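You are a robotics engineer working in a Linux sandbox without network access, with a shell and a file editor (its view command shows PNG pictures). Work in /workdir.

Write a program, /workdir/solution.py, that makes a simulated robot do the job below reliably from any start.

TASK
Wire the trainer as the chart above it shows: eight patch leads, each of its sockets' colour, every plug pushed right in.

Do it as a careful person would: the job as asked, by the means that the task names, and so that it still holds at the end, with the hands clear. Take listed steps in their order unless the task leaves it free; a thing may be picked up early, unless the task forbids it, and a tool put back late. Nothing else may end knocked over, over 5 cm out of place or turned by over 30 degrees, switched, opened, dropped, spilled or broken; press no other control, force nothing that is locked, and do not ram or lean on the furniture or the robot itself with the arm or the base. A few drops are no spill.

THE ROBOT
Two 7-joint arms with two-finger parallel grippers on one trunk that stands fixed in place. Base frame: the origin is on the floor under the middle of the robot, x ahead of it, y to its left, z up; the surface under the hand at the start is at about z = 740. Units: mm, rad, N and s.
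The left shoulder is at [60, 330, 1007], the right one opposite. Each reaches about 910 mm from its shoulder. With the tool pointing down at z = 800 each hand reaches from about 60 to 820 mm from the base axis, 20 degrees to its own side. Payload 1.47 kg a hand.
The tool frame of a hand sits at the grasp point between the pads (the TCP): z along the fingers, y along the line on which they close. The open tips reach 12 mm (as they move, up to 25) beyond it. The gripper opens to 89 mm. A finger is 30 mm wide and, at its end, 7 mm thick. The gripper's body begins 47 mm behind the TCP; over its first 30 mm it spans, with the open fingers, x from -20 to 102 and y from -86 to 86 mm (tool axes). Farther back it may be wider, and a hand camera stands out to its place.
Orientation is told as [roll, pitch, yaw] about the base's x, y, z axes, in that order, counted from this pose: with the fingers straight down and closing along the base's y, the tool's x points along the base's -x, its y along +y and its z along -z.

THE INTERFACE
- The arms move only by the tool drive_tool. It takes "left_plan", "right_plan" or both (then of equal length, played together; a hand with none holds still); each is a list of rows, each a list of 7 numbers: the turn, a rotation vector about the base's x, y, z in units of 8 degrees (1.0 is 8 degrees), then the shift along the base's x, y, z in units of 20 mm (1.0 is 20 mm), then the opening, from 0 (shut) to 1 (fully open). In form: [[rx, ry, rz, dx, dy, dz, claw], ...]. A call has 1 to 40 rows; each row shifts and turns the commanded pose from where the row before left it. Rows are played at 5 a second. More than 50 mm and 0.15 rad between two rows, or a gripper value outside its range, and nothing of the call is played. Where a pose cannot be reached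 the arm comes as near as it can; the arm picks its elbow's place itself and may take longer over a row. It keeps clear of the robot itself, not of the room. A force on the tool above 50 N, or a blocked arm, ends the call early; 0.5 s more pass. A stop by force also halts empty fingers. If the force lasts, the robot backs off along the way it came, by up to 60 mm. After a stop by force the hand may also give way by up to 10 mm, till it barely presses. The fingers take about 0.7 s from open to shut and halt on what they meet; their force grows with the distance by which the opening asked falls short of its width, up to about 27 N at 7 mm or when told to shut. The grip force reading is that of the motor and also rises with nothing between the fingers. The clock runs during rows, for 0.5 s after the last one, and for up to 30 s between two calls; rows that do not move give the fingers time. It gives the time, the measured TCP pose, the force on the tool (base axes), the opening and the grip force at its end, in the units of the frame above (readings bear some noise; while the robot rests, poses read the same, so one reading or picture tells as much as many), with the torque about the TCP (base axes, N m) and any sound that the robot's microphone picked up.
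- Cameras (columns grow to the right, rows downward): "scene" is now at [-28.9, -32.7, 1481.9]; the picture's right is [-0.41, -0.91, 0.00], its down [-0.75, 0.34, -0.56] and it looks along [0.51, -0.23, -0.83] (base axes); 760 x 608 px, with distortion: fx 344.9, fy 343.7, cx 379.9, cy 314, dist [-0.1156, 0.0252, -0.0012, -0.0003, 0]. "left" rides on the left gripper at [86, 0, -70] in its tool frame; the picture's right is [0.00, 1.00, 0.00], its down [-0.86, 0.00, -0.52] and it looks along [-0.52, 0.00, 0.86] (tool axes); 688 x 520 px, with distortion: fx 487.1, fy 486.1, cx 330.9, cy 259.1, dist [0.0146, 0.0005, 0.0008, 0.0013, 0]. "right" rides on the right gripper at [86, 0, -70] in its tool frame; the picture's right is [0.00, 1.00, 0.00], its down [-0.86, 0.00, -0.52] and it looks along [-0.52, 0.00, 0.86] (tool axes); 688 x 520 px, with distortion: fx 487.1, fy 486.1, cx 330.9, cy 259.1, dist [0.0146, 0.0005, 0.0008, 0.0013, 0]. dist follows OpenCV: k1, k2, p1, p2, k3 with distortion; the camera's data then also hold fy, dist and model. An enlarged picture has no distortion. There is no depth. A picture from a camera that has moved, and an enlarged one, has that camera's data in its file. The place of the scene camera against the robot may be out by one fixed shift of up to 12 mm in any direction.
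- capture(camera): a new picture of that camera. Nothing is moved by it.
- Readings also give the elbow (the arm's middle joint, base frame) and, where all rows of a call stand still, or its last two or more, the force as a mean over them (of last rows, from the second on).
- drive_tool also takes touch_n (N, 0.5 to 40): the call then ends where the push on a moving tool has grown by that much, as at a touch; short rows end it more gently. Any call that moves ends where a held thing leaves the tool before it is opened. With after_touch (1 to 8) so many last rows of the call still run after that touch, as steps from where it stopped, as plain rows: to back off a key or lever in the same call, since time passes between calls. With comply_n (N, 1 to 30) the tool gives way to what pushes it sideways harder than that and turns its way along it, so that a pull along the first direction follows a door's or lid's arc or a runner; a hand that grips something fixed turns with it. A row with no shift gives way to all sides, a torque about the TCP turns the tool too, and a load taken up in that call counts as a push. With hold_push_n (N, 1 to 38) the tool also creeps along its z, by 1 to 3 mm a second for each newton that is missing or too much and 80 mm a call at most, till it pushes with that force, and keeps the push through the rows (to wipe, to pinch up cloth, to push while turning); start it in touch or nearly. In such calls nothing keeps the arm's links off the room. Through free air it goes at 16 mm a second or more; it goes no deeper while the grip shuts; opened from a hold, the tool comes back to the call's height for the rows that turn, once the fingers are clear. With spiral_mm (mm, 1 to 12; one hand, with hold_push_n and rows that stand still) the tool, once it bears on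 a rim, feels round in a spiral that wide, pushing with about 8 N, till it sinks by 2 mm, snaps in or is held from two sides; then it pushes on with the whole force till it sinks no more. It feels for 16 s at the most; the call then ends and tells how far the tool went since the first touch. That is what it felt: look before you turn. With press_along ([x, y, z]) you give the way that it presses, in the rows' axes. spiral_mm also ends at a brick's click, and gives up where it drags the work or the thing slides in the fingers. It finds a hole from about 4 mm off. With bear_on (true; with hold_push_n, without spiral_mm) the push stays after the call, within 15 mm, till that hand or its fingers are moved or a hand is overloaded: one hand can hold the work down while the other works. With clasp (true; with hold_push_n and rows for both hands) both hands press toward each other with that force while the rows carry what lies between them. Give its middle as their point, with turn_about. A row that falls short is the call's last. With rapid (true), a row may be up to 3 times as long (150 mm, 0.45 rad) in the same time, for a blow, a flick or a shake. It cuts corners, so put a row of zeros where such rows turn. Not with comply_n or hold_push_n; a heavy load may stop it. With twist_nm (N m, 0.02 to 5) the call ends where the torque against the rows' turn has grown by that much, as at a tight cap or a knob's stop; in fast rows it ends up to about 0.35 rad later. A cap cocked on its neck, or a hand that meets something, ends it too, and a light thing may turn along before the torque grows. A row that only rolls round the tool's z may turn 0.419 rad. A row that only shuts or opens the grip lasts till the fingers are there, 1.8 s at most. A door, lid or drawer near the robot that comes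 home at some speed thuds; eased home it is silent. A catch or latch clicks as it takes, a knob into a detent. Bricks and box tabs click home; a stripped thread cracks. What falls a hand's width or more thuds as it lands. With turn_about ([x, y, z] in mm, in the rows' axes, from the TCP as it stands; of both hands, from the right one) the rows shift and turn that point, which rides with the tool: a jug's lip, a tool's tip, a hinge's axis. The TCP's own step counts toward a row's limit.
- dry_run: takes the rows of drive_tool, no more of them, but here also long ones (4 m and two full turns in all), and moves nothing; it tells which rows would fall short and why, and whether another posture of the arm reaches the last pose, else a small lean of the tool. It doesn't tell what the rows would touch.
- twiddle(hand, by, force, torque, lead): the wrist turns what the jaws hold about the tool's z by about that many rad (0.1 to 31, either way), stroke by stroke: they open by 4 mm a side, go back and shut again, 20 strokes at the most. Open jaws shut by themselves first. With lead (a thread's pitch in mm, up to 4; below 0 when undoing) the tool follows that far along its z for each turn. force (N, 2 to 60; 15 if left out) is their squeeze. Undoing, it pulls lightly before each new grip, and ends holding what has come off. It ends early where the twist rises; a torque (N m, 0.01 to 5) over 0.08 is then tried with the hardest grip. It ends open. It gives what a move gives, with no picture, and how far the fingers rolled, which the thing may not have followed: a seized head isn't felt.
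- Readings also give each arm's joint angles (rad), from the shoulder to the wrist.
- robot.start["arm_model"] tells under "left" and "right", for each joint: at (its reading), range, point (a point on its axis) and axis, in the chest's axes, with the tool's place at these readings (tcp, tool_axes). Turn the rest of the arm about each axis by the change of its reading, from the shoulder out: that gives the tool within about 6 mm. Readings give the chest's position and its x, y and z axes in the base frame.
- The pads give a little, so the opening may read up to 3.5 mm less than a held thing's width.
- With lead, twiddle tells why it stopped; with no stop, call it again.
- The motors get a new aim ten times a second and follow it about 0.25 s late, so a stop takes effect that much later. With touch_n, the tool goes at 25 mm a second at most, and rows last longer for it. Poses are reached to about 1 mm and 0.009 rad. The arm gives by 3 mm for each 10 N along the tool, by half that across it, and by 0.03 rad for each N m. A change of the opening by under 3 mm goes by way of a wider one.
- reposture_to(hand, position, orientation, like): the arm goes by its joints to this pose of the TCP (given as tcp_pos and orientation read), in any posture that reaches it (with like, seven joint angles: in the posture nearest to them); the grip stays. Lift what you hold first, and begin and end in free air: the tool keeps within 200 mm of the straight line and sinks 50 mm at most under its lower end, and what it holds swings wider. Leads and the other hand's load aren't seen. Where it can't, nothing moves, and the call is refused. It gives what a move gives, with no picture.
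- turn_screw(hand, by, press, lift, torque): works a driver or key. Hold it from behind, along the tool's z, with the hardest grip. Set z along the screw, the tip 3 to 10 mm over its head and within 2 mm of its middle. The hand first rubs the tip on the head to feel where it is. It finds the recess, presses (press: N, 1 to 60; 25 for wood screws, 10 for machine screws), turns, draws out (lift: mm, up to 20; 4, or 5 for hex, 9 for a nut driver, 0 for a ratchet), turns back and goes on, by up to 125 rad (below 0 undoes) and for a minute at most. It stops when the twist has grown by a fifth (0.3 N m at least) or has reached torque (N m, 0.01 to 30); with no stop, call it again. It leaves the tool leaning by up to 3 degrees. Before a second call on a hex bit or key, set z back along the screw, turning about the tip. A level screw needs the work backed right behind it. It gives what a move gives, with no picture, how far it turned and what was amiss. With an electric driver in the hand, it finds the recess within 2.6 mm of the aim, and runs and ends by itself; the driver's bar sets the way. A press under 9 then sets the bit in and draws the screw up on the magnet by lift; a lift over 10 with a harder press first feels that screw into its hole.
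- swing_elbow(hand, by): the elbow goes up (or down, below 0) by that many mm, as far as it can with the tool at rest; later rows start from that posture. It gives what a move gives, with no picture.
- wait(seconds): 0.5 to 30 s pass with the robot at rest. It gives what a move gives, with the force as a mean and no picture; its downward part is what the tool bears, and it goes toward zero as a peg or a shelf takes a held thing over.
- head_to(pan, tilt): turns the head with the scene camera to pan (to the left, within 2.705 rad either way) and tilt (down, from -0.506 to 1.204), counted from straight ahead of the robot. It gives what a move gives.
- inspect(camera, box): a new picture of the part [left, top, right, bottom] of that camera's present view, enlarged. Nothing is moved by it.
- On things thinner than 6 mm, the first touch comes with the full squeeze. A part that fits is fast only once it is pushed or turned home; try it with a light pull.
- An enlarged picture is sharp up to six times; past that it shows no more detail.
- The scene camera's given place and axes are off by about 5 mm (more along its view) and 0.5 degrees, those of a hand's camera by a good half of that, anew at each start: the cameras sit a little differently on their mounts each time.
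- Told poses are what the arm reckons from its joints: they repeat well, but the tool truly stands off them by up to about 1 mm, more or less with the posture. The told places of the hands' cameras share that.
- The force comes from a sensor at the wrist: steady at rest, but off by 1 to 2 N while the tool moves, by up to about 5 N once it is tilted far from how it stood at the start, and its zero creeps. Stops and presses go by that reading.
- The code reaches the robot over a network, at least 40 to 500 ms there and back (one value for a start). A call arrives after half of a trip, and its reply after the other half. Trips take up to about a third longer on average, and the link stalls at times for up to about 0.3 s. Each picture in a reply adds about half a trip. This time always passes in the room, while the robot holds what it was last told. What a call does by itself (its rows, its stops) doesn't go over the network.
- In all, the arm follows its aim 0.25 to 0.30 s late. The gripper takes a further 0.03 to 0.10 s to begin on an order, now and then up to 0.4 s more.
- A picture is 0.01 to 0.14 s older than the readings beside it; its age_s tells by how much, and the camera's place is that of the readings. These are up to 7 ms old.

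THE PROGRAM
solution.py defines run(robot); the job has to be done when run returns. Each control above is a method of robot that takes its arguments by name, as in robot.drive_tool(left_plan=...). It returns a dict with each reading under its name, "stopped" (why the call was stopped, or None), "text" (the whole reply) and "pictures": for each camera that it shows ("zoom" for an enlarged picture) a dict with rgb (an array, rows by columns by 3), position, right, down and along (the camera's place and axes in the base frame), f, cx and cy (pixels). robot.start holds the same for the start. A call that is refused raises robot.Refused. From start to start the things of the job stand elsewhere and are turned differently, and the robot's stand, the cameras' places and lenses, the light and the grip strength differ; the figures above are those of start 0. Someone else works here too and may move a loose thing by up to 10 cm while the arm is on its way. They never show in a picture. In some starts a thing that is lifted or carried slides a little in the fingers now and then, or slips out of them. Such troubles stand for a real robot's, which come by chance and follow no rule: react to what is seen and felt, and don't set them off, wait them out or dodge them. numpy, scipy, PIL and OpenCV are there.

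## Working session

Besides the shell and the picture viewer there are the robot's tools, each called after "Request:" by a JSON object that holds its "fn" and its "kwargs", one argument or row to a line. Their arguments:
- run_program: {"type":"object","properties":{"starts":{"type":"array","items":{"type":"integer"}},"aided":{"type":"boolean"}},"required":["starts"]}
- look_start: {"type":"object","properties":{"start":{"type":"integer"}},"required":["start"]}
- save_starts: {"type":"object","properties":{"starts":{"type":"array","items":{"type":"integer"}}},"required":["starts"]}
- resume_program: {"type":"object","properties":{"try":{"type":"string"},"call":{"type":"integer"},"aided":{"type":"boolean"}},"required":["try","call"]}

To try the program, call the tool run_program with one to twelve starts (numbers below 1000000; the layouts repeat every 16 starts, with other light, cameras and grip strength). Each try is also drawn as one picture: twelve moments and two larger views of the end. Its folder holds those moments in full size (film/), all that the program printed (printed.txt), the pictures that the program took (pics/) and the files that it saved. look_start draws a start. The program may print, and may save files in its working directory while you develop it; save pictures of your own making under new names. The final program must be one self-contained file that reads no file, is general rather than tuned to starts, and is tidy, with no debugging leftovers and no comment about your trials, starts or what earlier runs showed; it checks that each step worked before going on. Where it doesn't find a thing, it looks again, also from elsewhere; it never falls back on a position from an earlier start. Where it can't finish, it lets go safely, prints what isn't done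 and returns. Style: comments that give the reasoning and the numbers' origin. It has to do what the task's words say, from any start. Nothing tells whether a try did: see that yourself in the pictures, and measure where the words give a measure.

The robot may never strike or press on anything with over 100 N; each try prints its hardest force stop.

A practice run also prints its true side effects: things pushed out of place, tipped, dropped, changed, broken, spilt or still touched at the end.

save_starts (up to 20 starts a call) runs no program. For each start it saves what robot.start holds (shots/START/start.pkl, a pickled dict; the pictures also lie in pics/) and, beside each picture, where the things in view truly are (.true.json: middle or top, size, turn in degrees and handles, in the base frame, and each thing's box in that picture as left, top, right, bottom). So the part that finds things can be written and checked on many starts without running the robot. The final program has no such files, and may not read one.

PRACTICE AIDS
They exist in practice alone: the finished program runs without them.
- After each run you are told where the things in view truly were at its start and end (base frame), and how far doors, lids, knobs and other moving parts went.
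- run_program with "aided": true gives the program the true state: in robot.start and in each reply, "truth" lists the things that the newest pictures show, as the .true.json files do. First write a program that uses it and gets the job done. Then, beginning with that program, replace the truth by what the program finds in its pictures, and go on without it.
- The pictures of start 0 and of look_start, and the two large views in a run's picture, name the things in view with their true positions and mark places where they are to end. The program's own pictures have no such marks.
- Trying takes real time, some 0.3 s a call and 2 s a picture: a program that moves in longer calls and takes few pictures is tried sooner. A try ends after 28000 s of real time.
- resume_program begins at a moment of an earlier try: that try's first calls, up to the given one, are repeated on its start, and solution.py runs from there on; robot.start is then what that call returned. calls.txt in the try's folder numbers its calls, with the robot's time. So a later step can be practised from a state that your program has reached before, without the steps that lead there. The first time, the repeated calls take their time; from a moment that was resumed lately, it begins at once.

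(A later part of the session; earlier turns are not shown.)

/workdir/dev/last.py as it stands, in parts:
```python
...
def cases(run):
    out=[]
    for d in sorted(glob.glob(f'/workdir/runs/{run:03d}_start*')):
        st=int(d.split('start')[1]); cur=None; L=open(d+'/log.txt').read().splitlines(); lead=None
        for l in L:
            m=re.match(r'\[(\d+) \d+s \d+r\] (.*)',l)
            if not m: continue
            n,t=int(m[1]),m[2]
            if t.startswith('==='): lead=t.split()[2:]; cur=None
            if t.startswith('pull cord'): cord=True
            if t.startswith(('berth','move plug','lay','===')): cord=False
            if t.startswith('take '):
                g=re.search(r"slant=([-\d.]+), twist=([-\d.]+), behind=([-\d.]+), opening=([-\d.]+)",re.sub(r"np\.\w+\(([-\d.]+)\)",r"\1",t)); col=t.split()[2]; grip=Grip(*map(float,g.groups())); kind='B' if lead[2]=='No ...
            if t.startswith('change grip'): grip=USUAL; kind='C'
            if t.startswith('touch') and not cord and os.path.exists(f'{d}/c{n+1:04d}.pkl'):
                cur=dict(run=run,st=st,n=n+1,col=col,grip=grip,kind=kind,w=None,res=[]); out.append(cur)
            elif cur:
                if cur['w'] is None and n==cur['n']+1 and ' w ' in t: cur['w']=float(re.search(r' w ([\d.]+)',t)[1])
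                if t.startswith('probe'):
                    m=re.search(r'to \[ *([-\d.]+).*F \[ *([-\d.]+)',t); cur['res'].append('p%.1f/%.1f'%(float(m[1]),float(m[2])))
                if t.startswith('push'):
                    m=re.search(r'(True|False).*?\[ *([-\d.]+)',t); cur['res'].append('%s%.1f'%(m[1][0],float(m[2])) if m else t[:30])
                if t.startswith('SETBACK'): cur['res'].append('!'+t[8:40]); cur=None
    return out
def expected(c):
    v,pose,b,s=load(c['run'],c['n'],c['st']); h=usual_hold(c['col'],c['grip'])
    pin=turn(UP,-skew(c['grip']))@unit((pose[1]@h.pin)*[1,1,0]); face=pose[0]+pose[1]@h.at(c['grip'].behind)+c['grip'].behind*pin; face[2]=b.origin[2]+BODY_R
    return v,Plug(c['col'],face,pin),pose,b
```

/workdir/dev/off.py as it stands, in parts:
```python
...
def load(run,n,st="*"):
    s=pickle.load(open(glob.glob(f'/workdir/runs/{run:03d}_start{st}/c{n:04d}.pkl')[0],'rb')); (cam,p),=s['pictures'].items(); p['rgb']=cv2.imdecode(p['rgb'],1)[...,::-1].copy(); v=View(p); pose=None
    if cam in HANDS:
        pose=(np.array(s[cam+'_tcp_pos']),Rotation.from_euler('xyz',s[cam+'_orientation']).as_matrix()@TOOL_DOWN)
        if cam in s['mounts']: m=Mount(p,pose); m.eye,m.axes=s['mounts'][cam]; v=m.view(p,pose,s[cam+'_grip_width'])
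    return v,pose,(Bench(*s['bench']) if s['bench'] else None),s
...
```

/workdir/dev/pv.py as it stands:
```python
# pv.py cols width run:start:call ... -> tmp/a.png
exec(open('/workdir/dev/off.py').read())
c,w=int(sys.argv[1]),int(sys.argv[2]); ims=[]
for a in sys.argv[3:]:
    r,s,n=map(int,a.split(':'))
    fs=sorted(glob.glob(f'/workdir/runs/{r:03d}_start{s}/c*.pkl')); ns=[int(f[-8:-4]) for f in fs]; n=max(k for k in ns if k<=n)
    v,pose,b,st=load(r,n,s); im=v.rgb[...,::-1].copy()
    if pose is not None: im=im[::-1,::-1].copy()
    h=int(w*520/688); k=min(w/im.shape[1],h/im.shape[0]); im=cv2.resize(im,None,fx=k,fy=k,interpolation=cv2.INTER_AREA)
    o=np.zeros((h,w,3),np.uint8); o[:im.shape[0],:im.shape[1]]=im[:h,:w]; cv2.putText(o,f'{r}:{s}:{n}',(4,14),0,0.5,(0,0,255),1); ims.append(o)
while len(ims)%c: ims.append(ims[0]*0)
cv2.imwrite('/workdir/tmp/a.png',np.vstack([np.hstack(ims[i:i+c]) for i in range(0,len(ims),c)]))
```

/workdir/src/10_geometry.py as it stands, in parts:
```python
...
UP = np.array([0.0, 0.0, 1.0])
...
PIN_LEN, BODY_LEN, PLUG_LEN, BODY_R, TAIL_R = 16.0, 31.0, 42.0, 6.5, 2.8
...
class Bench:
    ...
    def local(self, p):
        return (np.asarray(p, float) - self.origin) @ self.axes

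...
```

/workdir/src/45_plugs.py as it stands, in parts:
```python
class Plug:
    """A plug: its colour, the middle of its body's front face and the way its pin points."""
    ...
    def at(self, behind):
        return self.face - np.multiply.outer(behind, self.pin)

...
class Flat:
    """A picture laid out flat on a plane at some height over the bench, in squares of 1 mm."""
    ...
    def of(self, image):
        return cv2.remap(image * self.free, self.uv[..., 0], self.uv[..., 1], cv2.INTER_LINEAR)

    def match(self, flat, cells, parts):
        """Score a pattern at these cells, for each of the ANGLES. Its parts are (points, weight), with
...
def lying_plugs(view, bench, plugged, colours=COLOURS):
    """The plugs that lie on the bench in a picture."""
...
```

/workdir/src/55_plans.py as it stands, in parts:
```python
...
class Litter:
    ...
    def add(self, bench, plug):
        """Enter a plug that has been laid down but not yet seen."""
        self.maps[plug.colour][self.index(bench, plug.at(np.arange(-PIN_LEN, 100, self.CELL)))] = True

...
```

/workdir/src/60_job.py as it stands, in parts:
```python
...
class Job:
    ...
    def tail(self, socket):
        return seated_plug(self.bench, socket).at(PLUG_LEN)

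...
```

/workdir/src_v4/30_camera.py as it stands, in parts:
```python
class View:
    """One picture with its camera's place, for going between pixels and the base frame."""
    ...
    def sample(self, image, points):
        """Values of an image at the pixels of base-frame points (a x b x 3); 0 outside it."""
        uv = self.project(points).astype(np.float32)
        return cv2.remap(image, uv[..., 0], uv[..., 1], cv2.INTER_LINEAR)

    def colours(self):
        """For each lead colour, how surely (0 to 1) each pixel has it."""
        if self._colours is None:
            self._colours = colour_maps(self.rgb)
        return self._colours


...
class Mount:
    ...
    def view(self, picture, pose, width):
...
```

View /workdir/tmp/a.png

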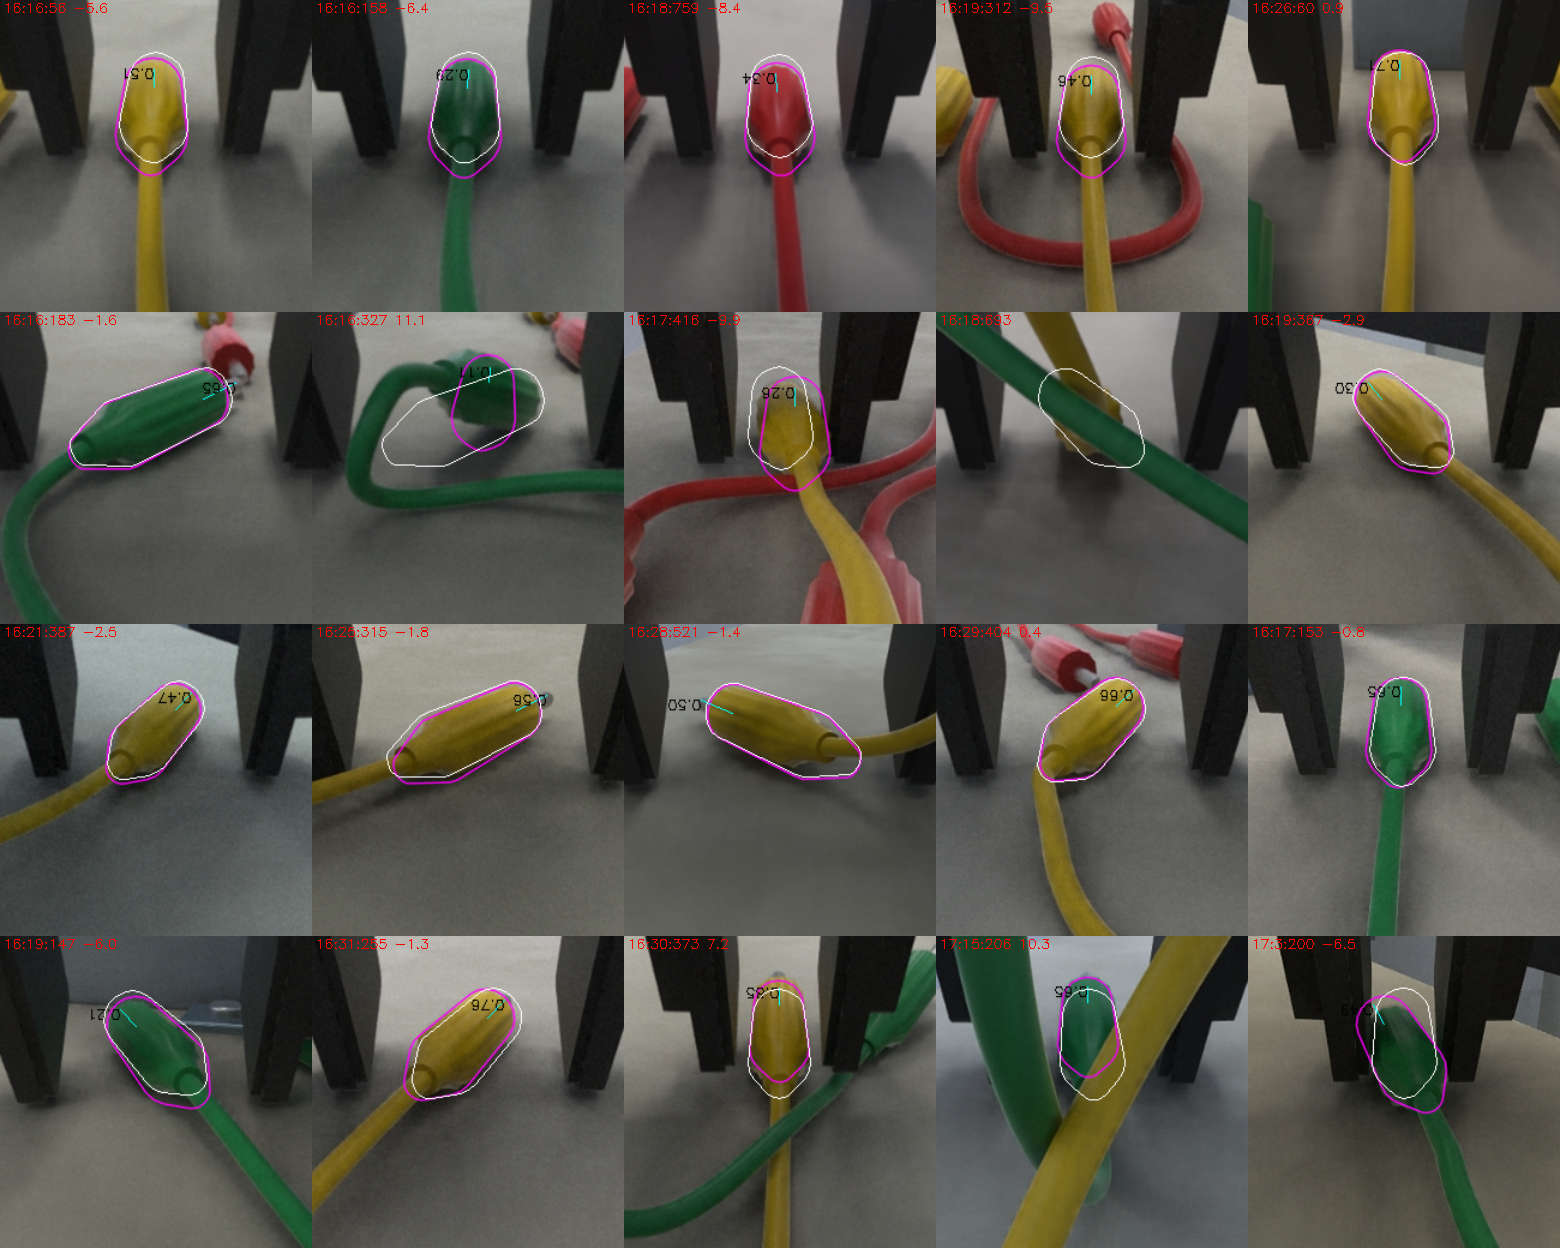

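```bash
cd /workdir; cat > tmp/t3.py <<'EOF'
exec(open('/workdir/dev/last.py').read())
D=[]
for run in (16,17):
  for c in cases(run):
    if c['grip'].twist!=0: continue
    v,p,pose,b=expected(c); m=(v.colours()[c['col']]*255).astype(np.uint8)
    c['grip']=tuple(c['grip']); D.append((c,m,v.eye,v.axes,v.K,v.dist,p.face,p.pin))
pickle.dump(D,open('tmp/lastd.pkl','wb')); print(len(D))
EOF
python tmp/t3.py
cat > tmp/t4.py <<'EOF'
exec(open('/workdir/dev/off.py').read())
D=pickle.load(open('tmp/lastd.pkl','rb'))
def est(view,m,likely,inside,outside,T=0.02,prior=(0.002,0.004,0.002)):
    tries = np.array(list(itertools.product(range(-36, 31, 2), range(-8, 9), range(-20, 21, 10))))
    pins = Rotation.from_euler("z", tries[:, 2:], degrees=True).apply(likely.pin)
    middles = likely.at(20 - tries[:, 0]) + np.outer(tries[:, 1], np.cross(UP, likely.pin))
    frames = np.stack([-pins, np.cross(UP, pins), np.broadcast_to(UP, pins.shape)], 1)
    a,b=(view.sample(m, middles[:, None] + (np.array(points) - [20, 0, 0]) @ frames).mean(1) for points in (inside, outside))
    score=a-b-np.abs(tries)@prior; w=np.exp((score-score.max())/T)
    return w@tries/w.sum(),score.max()
def ring(a,r,angs): return [(a,r*np.sin(np.radians(k)),r*np.cos(np.radians(k))) for k in angs]
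V={
'a':(ring(3,4.5,(-60,0,60))+ring(15,5,(-90,90))+ring(30,5,(-120,-90,90,120))+[(39,s,0) for s in (-2,2)],
     ring(-3,7.5,(-45,0,45))+ring(15,8.5,(-90,90))+ring(31,8.5,(-130,-90,90,130))+[(a,sd*s,-3) for a,s in ((38,5.5),(45,4.5)) for sd in (-1,1)]),
'b':(ring(4,4.5,(-60,-20,20,60))+ring(15,5,(-90,90))+ring(29,5.2,(-110,-90,90,110))+ring(36,3.2,(-120,-90,90,120)),
     ring(0,7.5,(-60,-20,20,60))+ring(15,8,(-90,90))+ring(31,7.5,(-130,-110,110,130))+ring(38,5.5,(-130,-110,110,130))),
'c':(ring(5,4,(-60,0,60))+ring(15,5,(-90,90))+ring(29,5.2,(-110,-90,90,110))+ring(36,3.2,(-120,-90,90,120)),
     ring(0,8,(-60,0,60))+ring(15,8,(-90,90))+ring(31,7.2,(-140,-120,120,140))+ring(38,5,(-130,-110,110,130))),
}
if __name__=='__main__':
  res={}
  for k,(i,o) in V.items():
    out=[]
    for c,m,eye,axes,K,dist,face,pin in D:
        v=View.__new__(View); v.eye,v.axes,v.K,v.dist=eye,axes,K,dist
        x,s=est(v,m.astype(np.float32)/255,Plug(c['col'],face,pin),i,o); out.append((*x,s))
    out=res[k]=np.array(out)
    for kind,sl in (('B',60),('T',60),('T',90),('C',60)):
        O=out[[d[0]['kind']==kind and d[0]['grip'][0]==sl for d in D]]
        print(k,kind,sl,len(O),'axial',np.percentile(O[:,0],[2,10,50,90,98]),'lat',np.percentile(O[:,1],[2,50,98]),'score',np.percentile(O[:,3],[0,10,50]))
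  pickle.dump(res,open('tmp/lastr.pkl','wb'))
EOF
python tmp/t4.py
```

```text
361
a B 60 141 axial [-1.79  0.24  3.37  6.06  7.78] lat [-0.94  0.04  1.08] score [0.69 0.89 0.96]
a T 60 113 axial [-2.27 -0.05  3.55  9.24 19.07] lat [-5.03  0.    4.11] score [0.53 0.66 0.83]
a T 90 54 axial [-0.07  1.18  2.03  3.33  4.  ] lat [-0.91  0.05  0.97] score [0.61 0.87 0.99]
a C 60 46 axial [-33.88 -21.54  -7.24   2.88   5.46] lat [-1.57  0.31  2.08] score [0.45 0.52 0.73]
b B 60 141 axial [-1.91  0.4   3.06  5.35  7.64] lat [-0.99  0.01  1.03] score [0.67 0.92 0.98]
b T 60 113 axial [-2.49 -0.2   3.02  7.3  18.55] lat [-5.    0.    4.89] score [0.47 0.65 0.84]
b T 90 54 axial [-0.99  0.92  1.63  2.67  3.96] lat [-1.  0.  1.] score [0.6  0.88 0.99]
b C 60 46 axial [-33.96 -22.97  -6.53   3.65   7.79] lat [-2.19  0.16  2.06] score [0.38 0.48 0.68]
c B 60 141 axial [-0.73  0.51  3.13  5.37  7.54] lat [-0.96  0.    1.06] score [0.75 0.94 0.98]
c T 60 113 axial [-2.28 -0.02  3.24  7.55 17.2 ] lat [-5.17  0.    4.28] score [0.47 0.63 0.89]
c T 90 54 axial [-1.68  0.03  0.71  2.16  3.51] lat [-1.  0.  1.] score [0.58 0.84 0.96]
c C 60 46 axial [-35.02 -20.48  -8.67   6.04  11.92] lat [-2.96  0.1   2.79] score [0.41 0.46 0.66]
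```

```bash
cd /workdir; python - <<'EOF'
s=open('dev/last.py').read()
s=s.replace("face[2]=b.origin[2]+BODY_R","c['dz']=face[2]-b.origin[2]-BODY_R")
s=s.replace("                if t.startswith('push'):","""                if t.startswith('stage') and 'det' not in cur:
                    m=re.search(r'\\] \\[ *([-\\d.]+).*F \\[ *([-\\d.]+)',t)
                    if float(m[2])<-5: cur['det']=float(m[1])
                if t.startswith('push'):""")
open('dev/last.py','w').write(s)
EOF
python tmp/t3.py; python tmp/t4.py; cat > tmp/t5.py <<'EOF'
import pickle,numpy as np
np.set_printoptions(precision=2,suppress=True,linewidth=170)
D=pickle.load(open('tmp/lastd.pkl','rb')); R=pickle.load(open('tmp/lastr.pkl','rb'))
print('dz',np.percentile([d[0]['dz'] for d in D if d[0]['grip'][0]==60],[2,10,50,90,98]),np.percentile([d[0]['dz'] for d in D if d[0]['grip'][0]==90],[2,10,50,90,98]))
for k in np.argsort(R['c'][:,0]):
    c=D[k][0]
    if c['kind']=='C' or c['grip'][0]==60 and not -2<R['c'][k,0]<6.5: print(f"{c['run']}:{c['st']}:{c['n']}",c['kind'],R['c'][k].round(1),'%.1f'%R['b'][k,0],'dz %.1f'%c['dz'],c['w'],c.get('det'),' '.join(c['res'][-2:])[:36])
EOF
python tmp/t5.py
```

```text
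361
a B 60 141 axial [ 2.37  4.2   6.54  9.07 11.67] lat [-0.79  0.1   1.1 ] score [0.74 0.92 0.98]
a T 60 113 axial [ 0.56  3.37  6.64 10.57 17.01] lat [-5.08  0.    4.68] score [0.53 0.72 0.86]
a T 90 54 axial [0.15 1.66 2.89 3.95 4.84] lat [-0.99  0.08  0.91] score [0.61 0.88 0.99]
a C 60 46 axial [-33.07 -24.33  -8.28   5.75   9.11] lat [-2.51  0.06  1.89] score [0.41 0.55 0.71]
b B 60 141 axial [ 1.29  3.69  6.08  8.39 11.04] lat [-0.92  0.02  1.02] score [0.74 0.94 0.98]
b T 60 113 axial [-0.65  2.66  5.99 10.12 15.7 ] lat [-5.03 -0.    4.25] score [0.49 0.68 0.87]
b T 90 54 axial [0.05 1.2  2.49 3.86 5.09] lat [-1.  0.  1.] score [0.6  0.89 0.99]
b C 60 46 axial [-33.91 -24.89  -9.27   6.59   9.24] lat [-2.52  0.18  2.26] score [0.35 0.48 0.66]
c B 60 141 axial [ 0.29  2.83  5.58  8.1  10.72] lat [-0.98  0.01  1.03] score [0.83 0.94 0.97]
c T 60 113 axial [-2.14  2.25  5.72  9.83 15.67] lat [-5.73 -0.    4.19] score [0.47 0.65 0.9 ]
c T 90 54 axial [-0.32  0.08  1.97  3.41  5.41] lat [-1.  0.  1.] score [0.58 0.83 0.95]
c C 60 46 axial [-34.79 -23.09  -9.67   8.42  18.7 ] lat [-2.27  0.01  2.59] score [0.38 0.49 0.64]
dz [-2.78 -2.35 -0.91  0.77  2.89] [-2.52 -2.17 -0.54  0.34  0.69]
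17:8:152 C [-36.    0.    0.    0.9] -35.7 dz -1.6 4.0 None !the fingers didn't close on the 
17:3:175 C [-34.7  -0.1  10.    0.8] -33.7 dz -0.3 4.0 None !the fingers didn't close on the 
17:15:409 C [-30.9  -2.    5.1   0.4] -30.7 dz 3.0 0.0 None !the fingers didn't close on the 
17:15:434 C [-29.9   0.6   5.9   0.7] -28.3 dz 0.2 3.8 None !the fingers didn't close on the 
17:0:265 C [-23.1   2.1 -13.4   0.5] -23.0 dz 3.6 12.8 20.17 F20.3 !the green plug didn't snap in
17:5:330 C [-23.   -0.5   1.3   0.5] -25.9 dz 2.5 12.4 12.84 F21.4 !the green plug didn't snap in
17:1:417 C [-21.    1.2 -10.    0.6] -21.1 dz 2.9 12.1 15.35 F20.6 !the green plug didn't snap in
17:15:158 C [-20.3   1.  -10.    0.6] -21.1 dz 3.2 12.2 18.43 F22.4 !the green plug didn't snap in
17:5:410 C [-20.2   1.5 -10.    0.6] -17.7 dz 1.6 12.0 19.29 F22.1 !the green plug didn't snap in
17:2:250 C [-20.1   1.6  -1.3   0.7] -18.8 dz -2.1 12.0 None F23.2 !the green plug didn't snap in
17:1:256 C [-19.9   1.5 -10.7   0.6] -19.5 dz 2.6 12.1 20.11 F21.7 !the green plug didn't snap in
17:11:316 C [-19.8   1.1 -10.    0.6] -20.2 dz 0.7 12.0 None !the right hand was stopped: stop
17:0:376 C [-18.8  -1.   10.    0.7] -18.5 dz 1.2 12.1 None F22.4 !the green plug didn't snap in
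17:12:144 C [-18.8   2.8  -8.3   0.5] -23.9 dz 0.5 12.0 None F23.9 !the green plug didn't snap in
17:0:217 C [-16.2   1.8  -0.2   0.7] -15.7 dz -0.4 12.1 None F21.0 !the green plug didn't snap in
17:6:214 C [-16.1   0.1 -10.2   0.6] -16.7 dz 3.4 12.0 13.4 F23.1 !the green plug didn't snap in
17:11:352 C [-16.1  -0.3  10.    0.7] -15.4 dz -0.0 12.0 15.83 F21.7 !the green plug didn't snap in
17:5:278 C [-16.    0.1 -10.    0.7] -17.9 dz 2.3 12.0 20.07 F21.3 !the green plug didn't snap in
17:0:335 C [-12.5   0.3 -10.    0.6] -11.9 dz 2.1 12.4 11.37 F21.1 !the green plug didn't snap in
17:15:281 C [-12.   -0.  -10.    0.7] -13.2 dz 3.5 12.2 14.85 F21.0 !the green plug didn't snap in
17:4:223 C [-11.8   2.   -0.    0.8] -12.8 dz -0.9 12.0 18.09 F18.7 !the green plug slipped out of
17:3:200 C [-10.1  -0.9  10.    0.8] -10.1 dz 0.8 12.1 14.4 F19.6 !the green plug slipped out of
17:14:270 C [-9.7 -0.  -9.7  0.8] -9.2 dz 0.9 12.2 12.34 F19.7 !the green plug slipped out of
17:11:218 C [ -9.6  -0.9 -10.    0.7] -9.4 dz 1.4 12.7 7.73 F20.0 !the green plug didn't snap in
17:1:144 C [-9.5  1.  -0.   0.8] -7.9 dz -0.7 12.1 14.86 F23.4 !the green plug didn't snap in
17:12:246 C [ -7.2  -0.  -10.    0.7] -6.0 dz 0.1 12.0 8.67 F12.6 !the green plug slipped out of
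16:26:219 T [-5.7 -2.   9.7  0.7] -4.1 dz -0.2 12.0 None p8.0/-2.7 T16.9
17:6:310 C [-4.9  0.1 10.   0.6] -5.8 dz 0.8 12.0 11.81 F20.2 !the green plug didn't snap in
17:8:441 C [-4.7  0.1 10.   0.8] -4.3 dz -1.5 12.1 14.78 F21.8 !the green plug didn't snap in
17:8:285 C [ -4.7  -0.2 -10.    0.7] -5.1 dz 0.3 12.1 8.55 F22.0 !the green plug didn't snap in
16:17:416 T [-4.5 -3.8  0.2  0.7] -3.8 dz -1.0 12.6 None F22.1 !the yellow plug didn't snap i
17:2:293 C [-4.3  0.8  9.8  0.6] -1.2 dz -1.8 12.5 14.76 T20.7 T15.6
17:6:260 C [-3.9  0.  10.   0.7] -4.5 dz 2.0 12.0 18.74 T22.3 T16.8
17:14:225 C [-3.6  1.  -0.   0.9] -3.3 dz -0.5 12.2 18.68 F20.4 !the green plug didn't snap in
17:6:356 C [-3.1 -0.5 -8.8  0.5] -2.8 dz -0.6 12.5 17.83 T21.5 T16.9
16:16:485 B [-3.1  0.  -0.   1. ] -4.6 dz 1.8 12.1 None p8.0/-2.6 T17.0
16:30:373 T [-2.4 -0.   0.   1. ] -0.9 dz 2.9 11.8 None p9.0/-3.0 T19.3
17:1:376 C [-1.3 -1.  -9.6  0.8] -0.1 dz -0.4 12.1 13.88 p8.7/-3.0 T20.0
17:8:239 C [ 0.8 -0.6 -0.2  0.5] 2.3 dz -1.5 12.1 12.31 p7.2/-4.4 T17.8
17:0:145 C [ 3.8 -0.9  1.4  0.5] -1.1 dz -0.8 12.1 10.68 p8.9/-3.1 T16.4
17:14:154 C [  4.   -0.  -10.    0.7] 3.9 dz -0.7 12.2 10.45 p8.4/-2.5 T17.2
17:5:189 C [ 4.8 -0.  -0.   0.7] 4.3 dz -0.2 12.0 11.93 p8.0/-2.3 T16.5
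17:2:343 C [5.2 0.4 0.  0.6] 6.9 dz -1.6 12.0 10.42 p8.9/-0.8 T15.0
16:17:501 T [ 6.5  0.  -0.   0.8] 6.4 dz -0.2 11.8 None p8.0/-4.4 T16.8
16:23:594 T [ 6.5 -0.8  0.   0.8] 6.4 dz -1.7 11.9 None p8.3/-4.6 T18.2
17:11:174 B [6.6 0.  0.  1. ] 6.9 dz -2.2 12.0 10.04 p8.8/-2.4 T15.7
16:28:54 B [6.6 1.  0.  1. ] 7.5 dz -2.1 12.1 None p7.3/-5.4 T15.1
17:5:236 B [ 6.6  1.2 -0.   0.9] 6.7 dz 0.2 12.4 11.22 p9.1/-1.6 T16.1
16:29:313 B [ 6.6 -0.  -0.   1. ] 6.4 dz -0.7 12.0 None p8.7/-3.8 T17.8
16:16:26 B [ 6.6  1.  -0.   1. ] 6.8 dz -1.5 12.1 None p8.9/-4.5 T19.3
16:28:230 T [ 6.6 -0.9  0.   0.9] 6.7 dz -1.8 12.1 None p8.9/-4.0 T17.9
16:19:262 T [ 6.6 -1.   0.   0.9] 5.7 dz -2.1 12.2 None p8.5/-4.4 T19.3
16:28:21 B [6.6 1.  0.  1. ] 7.2 dz -2.0 12.1 None F11.9 T17.1
17:3:104 B [ 6.6 -0.   0.   1. ] 7.1 dz -0.5 12.1 10.62 p8.7/-1.8 T16.4
16:17:631 T [ 6.6  0.5 -0.   0.9] 7.3 dz -0.3 11.8 None p7.8/-4.5 T15.9
16:23:389 T [ 6.7 -0.   9.3  0.8] 8.0 dz -1.2 11.9 None !the right hand was stopped: stop
16:21:84 B [6.8 0.  0.  1. ] 6.6 dz -1.2 11.9 None p8.3/-2.8 T15.3
16:18:603 B [6.8 0.9 0.  1. ] 8.0 dz -2.4 12.0 None p7.8/-1.7 T18.9
16:28:256 B [6.8 0.8 0.  1. ] 7.8 dz -2.0 12.1 None p7.3/-4.7 T16.0
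16:17:528 B [6.9 1.  0.  1. ] 7.3 dz -1.1 11.8 None p8.5/-2.5 T16.6
17:2:114 B [ 6.9  1.  -0.   0.9] 7.9 dz -1.5 12.0 10.15 p8.4/-3.9 T14.9
16:19:229 B [ 6.9 -0.7 -0.   0.9] 8.4 dz -3.2 12.2 None p7.2/-2.2 T13.3
17:5:148 B [ 7.   0.5 -0.   0.9] 6.3 dz -0.0 12.0 10.51 p8.7/-1.5 T16.8
16:21:639 B [ 7.  1. -0.  1.] 7.4 dz -1.4 11.9 None p8.6/-2.1 T16.2
16:23:51 B [ 7. -0. -0.  1.] 7.0 dz -1.1 11.9 None T20.4 T18.4
16:16:737 T [ 7.   0.  -0.   0.8] 6.7 dz -1.4 12.1 None p7.8/-5.0 T16.1
17:12:101 B [ 7. -0. -0.  1.] 7.6 dz -2.1 12.0 8.95 p8.1/-3.1 T14.9
16:19:92 B [ 7.1  0.  -0.   1. ] 6.9 dz -3.0 12.2 None p7.8/-2.1 T15.6
17:11:104 B [7.1 0.  0.  1. ] 7.1 dz -2.9 12.0 9.71 p8.2/-2.6 T15.8
16:23:204 T [ 7.1 -0.7  0.   0.9] 7.6 dz -0.9 11.9 None p8.4/-4.5 T17.6
16:25:22 B [ 7.1 -0.   0.   1. ] 7.1 dz -1.3 12.0 None p8.6/-3.0 T15.6
16:30:165 T [ 7.2 -0.  -0.   0.9] 6.8 dz -0.6 11.8 None p8.4/-3.0 T17.7
16:17:242 T [ 7.2 -0.  -0.   0.9] 6.9 dz -1.0 11.8 None p8.4/-2.8 T16.4
16:26:95 B [ 7.2  0.  -0.   1. ] 7.0 dz -0.3 12.0 None F15.4 !the green plug didn't snap in
16:16:713 T [ 7.3 -0.  -0.   0.9] 7.2 dz -1.2 12.1 None p8.3/-4.2 T15.9
16:16:415 B [ 7.3 -0.7  0.   1. ] 7.6 dz -1.1 12.1 None F13.4 T19.0
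16:16:109 T [ 7.3 -0.  -0.   1. ] 6.6 dz -1.4 12.1 None p9.6/-2.7 T18.0
17:8:195 B [ 7.4  0.  -0.   1. ] 8.2 dz -1.3 12.1 9.3 p7.8/-4.8 T15.9
17:3:27 B [7.5 0.  0.  1. ] 8.0 dz -1.1 12.1 9.82 p8.6/-1.9 T15.8
16:25:644 T [7.5 0.5 0.  0.8] 7.2 dz -1.4 12.0 None p8.1/-4.1 T16.0
16:30:137 B [ 7.5 -0.   0.   1. ] 8.3 dz -1.2 11.8 None p8.4/-5.4 T18.2
16:25:613 B [ 7.6 -0.1  0.   1. ] 7.7 dz -1.0 12.0 None p8.8/-3.2 T16.3
16:23:88 B [ 7.6 -0.  -0.   1. ] 7.5 dz -1.1 11.9 None F12.6 T18.1
17:6:143 C [ 7.6 -1.2 -1.2  0.4] 3.8 dz -0.2 12.0 12.54 p8.3/-2.5 T17.3
16:21:733 T [ 7.7  0.9 -0.   0.9] 7.7 dz -1.4 11.9 None p8.2/-4.2 T16.9
17:2:34 B [ 7.7 -0.  -0.   1. ] 7.5 dz -1.7 12.0 8.84 p7.5/-4.8 T13.7
16:25:162 T [ 7.8 -1.  -0.   0.9] 7.4 dz -1.3 12.0 None p7.4/-3.5 T15.5
16:30:112 T [ 7.8 -1.  -0.   0.9] 7.4 dz -0.8 11.8 None p8.2/-4.3 T16.8
16:31:497 T [ 7.9 -3.  -0.   0.8] 7.6 dz -0.2 12.4 None p8.7/-2.0 T17.2
16:19:58 B [ 7.9  1.  -0.   1. ] 8.4 dz -2.8 12.2 None F7.1 T14.0
16:21:23 B [ 8.  1. -0.  1.] 8.0 dz -1.5 11.9 None p8.0/-3.7 T15.8
17:11:270 C [8.  1.  3.4 0.6] 8.7 dz -1.8 12.5 17.4 T21.4 T16.6
17:14:111 B [ 8. -0. -0.  1.] 8.0 dz -0.5 12.2 10.37 p8.6/-2.3 T15.7
16:18:24 B [ 8.  1. -0.  1.] 9.2 dz -2.4 12.0 None p7.4/-3.0 T16.2
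16:29:365 T [  8.   -1.  -19.9   0.7] 9.2 dz -0.6 2.3 None !the fingers didn't close on the 
16:26:147 B [ 8.   0.  -0.   0.9] 8.1 dz -0.1 12.0 None p8.4/-3.5 T15.3
16:30:25 B [ 8.1 -0.9 -0.   1. ] 8.1 dz -1.4 11.8 None p7.1/-5.3 T15.0
16:28:678 B [ 8.1 -0.  -0.   1. ] 8.6 dz -2.3 12.1 None p8.2/-4.3 T16.9
16:26:560 T [ 8.2 -0.   0.   0.9] 7.9 dz -0.5 12.0 None p8.1/-2.9 T17.6
16:28:901 T [ 8.2  0.  -0.   0.9] 8.3 dz -2.3 12.1 None p7.2/-0.5 T15.2
17:8:167 T [ 8.2 -0.3  0.   0.9] 8.8 dz -1.7 12.1 8.76 p7.8/-0.2 T14.4
16:18:57 B [8.3 0.  0.  1. ] 8.0 dz -2.4 12.0 None p8.0/-4.7 T19.8
16:29:508 B [8.4 0.  0.  1. ] 8.3 dz -0.7 12.0 None p8.9/-3.5 T17.6
16:28:158 B [ 8.6 -0.   0.   1. ] 8.1 dz -2.1 12.1 None F13.3 T19.0
16:30:244 T [ 8.6 -0.1  0.   0.9] 7.8 dz -1.0 11.8 None !the left hand was stopped: stopp
16:18:341 T [ 8.6 -0.   0.   0.9] 9.3 dz -2.6 12.0 None p7.8/-4.9 T18.7
16:30:401 T [  8.6   1.  -10.    0.8] 8.0 dz -0.5 11.8 None !the right arm was stopped: stopp
17:2:203 B [ 8.7  1.  -0.   1. ] 8.9 dz -2.2 12.0 8.7 p7.7/-5.2 T14.7
16:18:874 T [ 8.7 -0.   0.   0.9] 8.6 dz -2.6 12.0 None p8.1/-6.7 T18.2
17:12:27 B [ 8.8  0.  -0.   1. ] 8.6 dz -1.4 12.0 9.83 p8.2/-3.7 T15.1
16:23:362 T [ 8.8  3.  -9.8  0.6] 9.2 dz 2.1 0.0 None !the fingers didn't close on the 
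17:0:421 C [8.8 2.6 0.8 0.5] 6.3 dz 1.2 12.1 11.12 p9.2/-4.7 T15.6
16:18:735 T [8.9 0.  0.  1. ] 8.3 dz -2.6 12.0 None p7.7/-1.4 T17.6
16:25:110 T [ 8.9 -0.  -0.   0.9] 8.4 dz -1.1 12.0 None p8.0/-3.7 T15.7
16:19:23 B [ 9.1  0.1 -0.   0.9] 10.6 dz -2.7 12.2 None F7.7 T13.7
16:23:176 T [9.1 0.8 0.  0.9] 9.2 dz -1.0 11.9 None p7.6/-5.0 T16.1
16:21:164 T [ 9.2  0.  -0.   1. ] 9.1 dz -1.5 11.9 None p7.2/0.4 T13.6
17:11:388 T [9.3 0.  0.  0.9] 7.0 dz -2.6 12.0 14.2 p8.4/-3.1 T19.3
17:4:148 C [ 9.3 -0.2 -0.   0.6] 8.3 dz -1.5 12.0 6.58 p6.5/-0.0 T12.4
16:23:376 T [  9.3   0.5 -18.2   0.5] 10.2 dz -1.4 2.3 None !the fingers didn't close on the 
16:16:571 B [ 9.5 -0.   0.   1. ] 9.1 dz -1.5 12.1 None F12.4 T19.2
16:17:603 T [ 9.6 -0.   0.   0.8] 9.2 dz -1.0 11.8 None p7.0/-5.0 T15.7
17:12:177 T [ 9.8  0.  -0.   0.9] 9.8 dz -2.0 12.0 8.47 p7.6/-4.7 T14.0
16:23:288 T [ 9.9  4.  -8.4  0.5] 12.9 dz -1.2 2.9 None !the fingers didn't close on the 
17:11:27 B [ 9.9  0.  -0.   1. ] 10.3 dz -2.1 12.0 7.26 p7.0/0.1 T13.6
16:28:725 B [ 9.9 -0.  -0.   1. ] 9.3 dz -2.0 12.1 None p7.8/-2.9 T17.5
16:18:833 T [10.2 -1.   0.   0.7] 11.5 dz -2.6 12.0 None T22.3 T22.6
16:18:275 B [10.4 -0.5 -0.   0.9] 11.0 dz -2.4 12.0 None !the left hand fell short of its 
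16:18:257 B [10.6  1.  -0.   0.9] 11.2 dz -2.6 12.0 None !the right hand was stopped: stop
16:19:287 T [11.  -0.9 -0.   0.8] 10.3 dz -2.8 12.2 None p7.2/-5.1 T14.3
16:19:204 T [11.2  0.  -0.   0.9] 10.7 dz -2.5 12.2 None p7.1/-4.9 T13.7
16:18:89 B [11.4  0.9  0.   0.9] 10.8 dz -2.5 12.0 None F16.2 T20.2
16:30:212 T [12.  -7.4  7.6  0.5] 14.0 dz 1.8 0.0 None !the fingers didn't close on the 
17:2:157 C [12.7 -0.3 -9.2  0.5] 5.6 dz -1.8 13.2 9.89 p8.2/-5.4 T14.5
16:25:412 T [12.9  2.4 -9.3  0.5] 8.7 dz 2.0 0.0 None !the fingers didn't close on the 
16:30:194 T [13.2 -4.  10.   0.8] 11.8 dz -1.1 2.2 None !the fingers didn't close on the 
16:18:242 B [13.5  2.   0.   0.9] 13.4 dz -2.3 13.1 None !the right hand was stopped: stop
16:19:119 T [13.8 -0.  -0.   0.9] 13.1 dz -2.9 12.2 None p5.1/-0.1 T11.5
16:18:295 B [14.7  0.   0.   0.8] 12.6 dz -2.4 12.0 None T20.5 T17.9
16:30:418 T [15.3  4.3 -4.8  0.5] 15.7 dz 2.4 0.0 None !the fingers didn't close on the 
16:30:275 T [15.8 -6.  10.1  0.6] 16.1 dz -1.0 2.2 None !the fingers didn't close on the 
17:15:206 T [16.   0.9 -0.7  0.7] 15.7 dz 0.5 12.2 14.31 p8.4/-3.5 T19.9
17:8:349 C [18.7 -4.4 14.7  0.5] 14.4 dz -1.9 12.1 None p-0.8/-1.3 !the pin didn't go into s
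17:11:146 C [19.1  0.   0.1  0.5] 8.1 dz -1.8 12.0 6.41 p6.4/-0.2 T12.7
16:30:262 T [29.  -3.  10.   0.7] 29.5 dz -0.9 2.2 None !the fingers didn't close on the 
```

```bash
cd /workdir; cat > tmp/t6.py <<'EOF'
import re,glob,numpy as np
np.set_printoptions(precision=0,suppress=True,linewidth=170)
R={}
for d in sorted(glob.glob('runs/01[67]_start*')):
    seen=set()
    for l in open(d+'/log.txt'):
        m=re.search(r'free plug (\d+) \[(.*?)\] \[(.*?)\] expected \[(.*?)\] \[(.*?)\]',l)
        if m and int(m[1]) not in seen and int(m[1])>7:
            s=int(m[1]); seen.add(s); f,p,e,q=(np.array(m[k].split(),float) for k in (2,3,4,5))
            sy=(3.5-(s-8))*42; tail=lambda f,p: f-42*p
            st=lambda f,p: np.linalg.norm(tail(f,p)-[-52,sy,82])
            R.setdefault(s,[]).append((st(f,p),st(e,q),abs(tail(f,p)[1]-sy),abs(tail(e,q)[1]-sy),f[0],np.degrees(np.arccos(np.clip(p@q,-1,1)))))
for s in sorted(R):
    A=np.array(R[s]); print(s,len(A),'stretch got',np.percentile(A[:,0],[10,50,90]),'planned',np.percentile(A[:,1],[10,50,90]),'far got',np.percentile(A[:,2],[10,50,90]),'planned',np.percentile(A[:,3],[10,50,90]),'x',np.percentile(A[:,4],[10,50,90]),'turn',np.percentile(A[:,5],[10,50,90]))
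EOF
python tmp/t6.py; cat src/10_geometry.py | sed -n 60,115p
```

```text
8 12 stretch got [181. 187. 200.] planned [202. 202. 210.] far got [118. 128. 162.] planned [133. 160. 160.] x [-188. -168. -152.] turn [ 0.  3. 22.]
9 12 stretch got [188. 197. 222.] planned [207. 207. 207.] far got [ 96. 124. 165.] planned [130. 130. 130.] x [-204. -190. -177.] turn [ 0. 10. 14.]
10 12 stretch got [184. 196. 224.] planned [188. 209. 227.] far got [122. 136. 176.] planned [103. 160. 160.] x [-200. -177. -143.] turn [ 1.  9. 21.]
11 13 stretch got [145. 179. 205.] planned [176. 179. 207.] far got [ 63. 116. 125.] planned [ 70. 100. 130.] x [-198. -180. -133.] turn [ 0.  8. 22.]
12 24 stretch got [161. 184. 215.] planned [176. 199. 207.] far got [ 57. 113. 157.] planned [ 70. 115. 130.] x [-212. -193. -166.] turn [ 0. 14. 31.]
13 24 stretch got [148. 181. 218.] planned [168. 202. 209.] far got [ 90. 120. 164.] planned [ 70. 130. 160.] x [-182. -164. -118.] turn [ 0. 10. 26.]
14 24 stretch got [180. 219. 239.] planned [202. 210. 227.] far got [121. 164. 178.] planned [139. 160. 160.] x [-210. -182. -155.] turn [ 0.  8. 21.]
15 23 stretch got [166. 182. 192.] planned [202. 202. 210.] far got [118. 130. 158.] planned [136. 160. 160.] x [-176. -153. -109.] turn [ 0.  8. 26.]
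    z, x = c * pin - s * back, -s * pin - c * back
    return np.column_stack([x, np.cross(z, x), z])


def line_of_poses(a, b, step=15.0, step_rad=0.08):
    """Evenly spaced poses (position, axes) after a, up to and including b."""
    rv = Rotation.from_matrix(b[1] @ a[1].T).as_rotvec()
    n = max(1, int(np.ceil(max(np.linalg.norm(b[0] - a[0]) / step, np.linalg.norm(rv) / step_rad))))
    return [(a[0] + (b[0] - a[0]) * k / n, Rotation.from_rotvec(rv * k / n).as_matrix() @ a[1])
            for k in range(1, n + 1)]


def eased(path):
    """The poses of successive rows, each step spread over one second, and that twice. A hanging lead
    is a pendulum with a period of about a second, which such a move leaves at rest.
    The path may turn about one axis only."""
    steps = np.array([[*(b[0] - a[0]), *Rotation.from_matrix(b[1] @ a[1].T).as_rotvec()] for a, b in zip(path, path[1:])])
    second = np.ones(5) / 5
    sums = np.cumsum([np.convolve(np.convolve(s, second), second) for s in steps.T], axis=1).T
    return path[:1] + [(path[0][0] + s[:3], Rotation.from_rotvec(s[3:]).as_matrix() @ path[0][1]) for s in sums]


class Bench:
    """Where the bench frame lies in the robot's base frame."""

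    def __init__(self, origin, yaw):
        self.origin, self.yaw = np.array(origin, float), float(yaw)
        self.axes = turn(UP, np.degrees(yaw))

    def point(self, p):
        return self.origin + np.asarray(p, float) @ self.axes.T

    def way(self, d):
        return np.asarray(d, float) @ self.axes.T

    def local(self, p):
        return (np.asarray(p, float) - self.origin) @ self.axes

    @staticmethod
    def trainer_gap(q):
        """Distance of bench-frame points from the trainer's case (negative inside)."""
        over_face = (q - FACE_Z * UP) @ FACE_N
        profile = np.maximum.reduce([over_face, BOX_FRONT - q[..., 0], q[..., 0] - BOX_BACK,
                                     q[..., 2] - BOX_TOP])
        side = np.abs(q[..., 1]) - BOX_SIDE
        return np.where((profile > 0) & (side > 0), np.hypot(profile, side), np.maximum(profile, side))

    def gap(self, p):
        """Distance of base-frame points from bench top, trainer, chart, back wall and left wall."""
        q = self.local(p)
        before, under = (q - CHART_FOOT) @ np.cross(CHART_UP, [0, 1, 0]), CHART_FOOT[2] - q[..., 2]
        chart = np.linalg.norm(np.maximum([before, under, np.abs(q[..., 1]) - CHART_SIDE], 0), axis=0)
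        return np.minimum.reduce([q[..., 2], BENCH_BACK - 10 - q[..., 0], BENCH_SIDE - q[..., 1],
                                  self.trainer_gap(q), chart - 10])
```

```bash
cd /workdir; cat > tmp/t7.py <<'EOF'
exec(open('/workdir/dev/off.py').read())
import re
from scipy.sparse import coo_matrix
from scipy.sparse.csgraph import dijkstra
def length(plane,flat,a,b):
    w=cv2.GaussianBlur(flat,(0,0),1.0); m=w>0.25; idx=-np.ones(m.shape,int); P=np.argwhere(m); idx[m]=np.arange(len(P)); I=[];J=[];W=[]
    for d in ((0,1),(1,0),(1,1),(1,-1),(2,1),(1,2),(2,-1),(1,-2)):
        Q=np.clip(P+d,0,np.array(m.shape)-1); j=idx[tuple(Q.T)]; ok=j>=0
        I+=list(np.arange(len(P))[ok]); J+=list(j[ok]); W+=list(np.hypot(*d)/(w[tuple(P.T)][ok]*w[tuple(Q.T)][ok]))
    G=coo_matrix((W,(I,J)),shape=(len(P),)*2); X=plane.points[m]
    s,e=(np.linalg.norm(X-p.at(PLUG_LEN),axis=1).argmin() for p in (a,b))
    D,pre=dijkstra(G,False,s,True)
    if not np.isfinite(D[e]): return None
    path=[e]
    while path[-1]!=s: path.append(pre[path[-1]])
    Y=X[path]; Y=np.vstack([Y[::3],Y[-1:]]); return np.linalg.norm(np.diff(Y,axis=0),axis=1).sum()
for st in (0,1,4,6,12):
    out={}
    for l in open(f'runs/017_start{st}/log.txt'):
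        m=re.match(r'\[(\d+) .*\] survey',l)
        if m and int(m[1])<175:
            n=int(m[1]); n=n if os.path.exists(f'runs/017_start{st}/c{n:04d}.pkl') else n-1
            v,pose,b,s=load(17,n,st); pl=lying_plugs(v,b,()); plane=Flat(v,b,(),1.5)
            for a,c in itertools.combinations(pl,2):
                if a.colour==c.colour and np.linalg.norm(a.face-c.face)<70:
                    L=length(plane,plane.of(v.colours()[a.colour]),a,c)
                    if L and L>120: out.setdefault((a.colour[0],*np.round(b.local(a.face+c.face-b.origin)[:2]/100).astype(int)*50),[]).append(round(L))
    print(st,{' '.join(map(str,k)):v for k,v in out.items()})
EOF
python tmp/t7.py; grep -n "CORD_LEN" src/*.py | head
```

```text
0 {'r -150 150': [288, 291], 'y 0 250': [287], 'g -200 -150': [284], 'g 50 -300': [287, 287, 284, 286], 'y -150 -150': [285], 'g -150 -250': [287, 284]}
1 {'r -200 150': [285], 'y -200 250': [290], 'y -50 200': [286], 'b 100 250': [286], 'y -50 -250': [285, 287], 'g -100 -200': [285], 'g 100 -250': [284, 286, 286], 'g -200 -300': [286, 286, 286]}
4 {'r -100 150': [287], 'y -200 150': [288], 'y -50 -250': [286, 286], 'g -200 -150': [162], 'g 50 -300': [288, 288, 287, 288], 'g -100 -250': [285, 284, 285]}
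6 {'y -100 250': [286], 'g 0 -250': [282, 281, 282, 286, 285], 'g -100 -200': [287]}
12 {'r -100 250': [286], 'y 0 200': [284], 'y -200 150': [288], 'y -100 -150': [283, 285], 'g -200 -150': [284], 'g 50 -200': [283], 'g -100 -300': [285]}
src/10_geometry.py:33:CORD_LEN, CORD_R = 280.0, 1.5
src/50_rig.py:167:        costs[(costs > 12) | (stretch > CORD_LEN - 5) | (axes[..., 2, 2].max(2) > 0.2)] = np.inf
src/60_job.py:736:                    + 1000 * (np.linalg.norm(p.at(PLUG_LEN) - seated.at(PLUG_LEN)) > CORD_LEN + 10)
```

```bash
cd /workdir; python dev/pv.py 2 780 17:0:128 17:0:199 17:6:126 17:6:197
```

```text
(no output)
```

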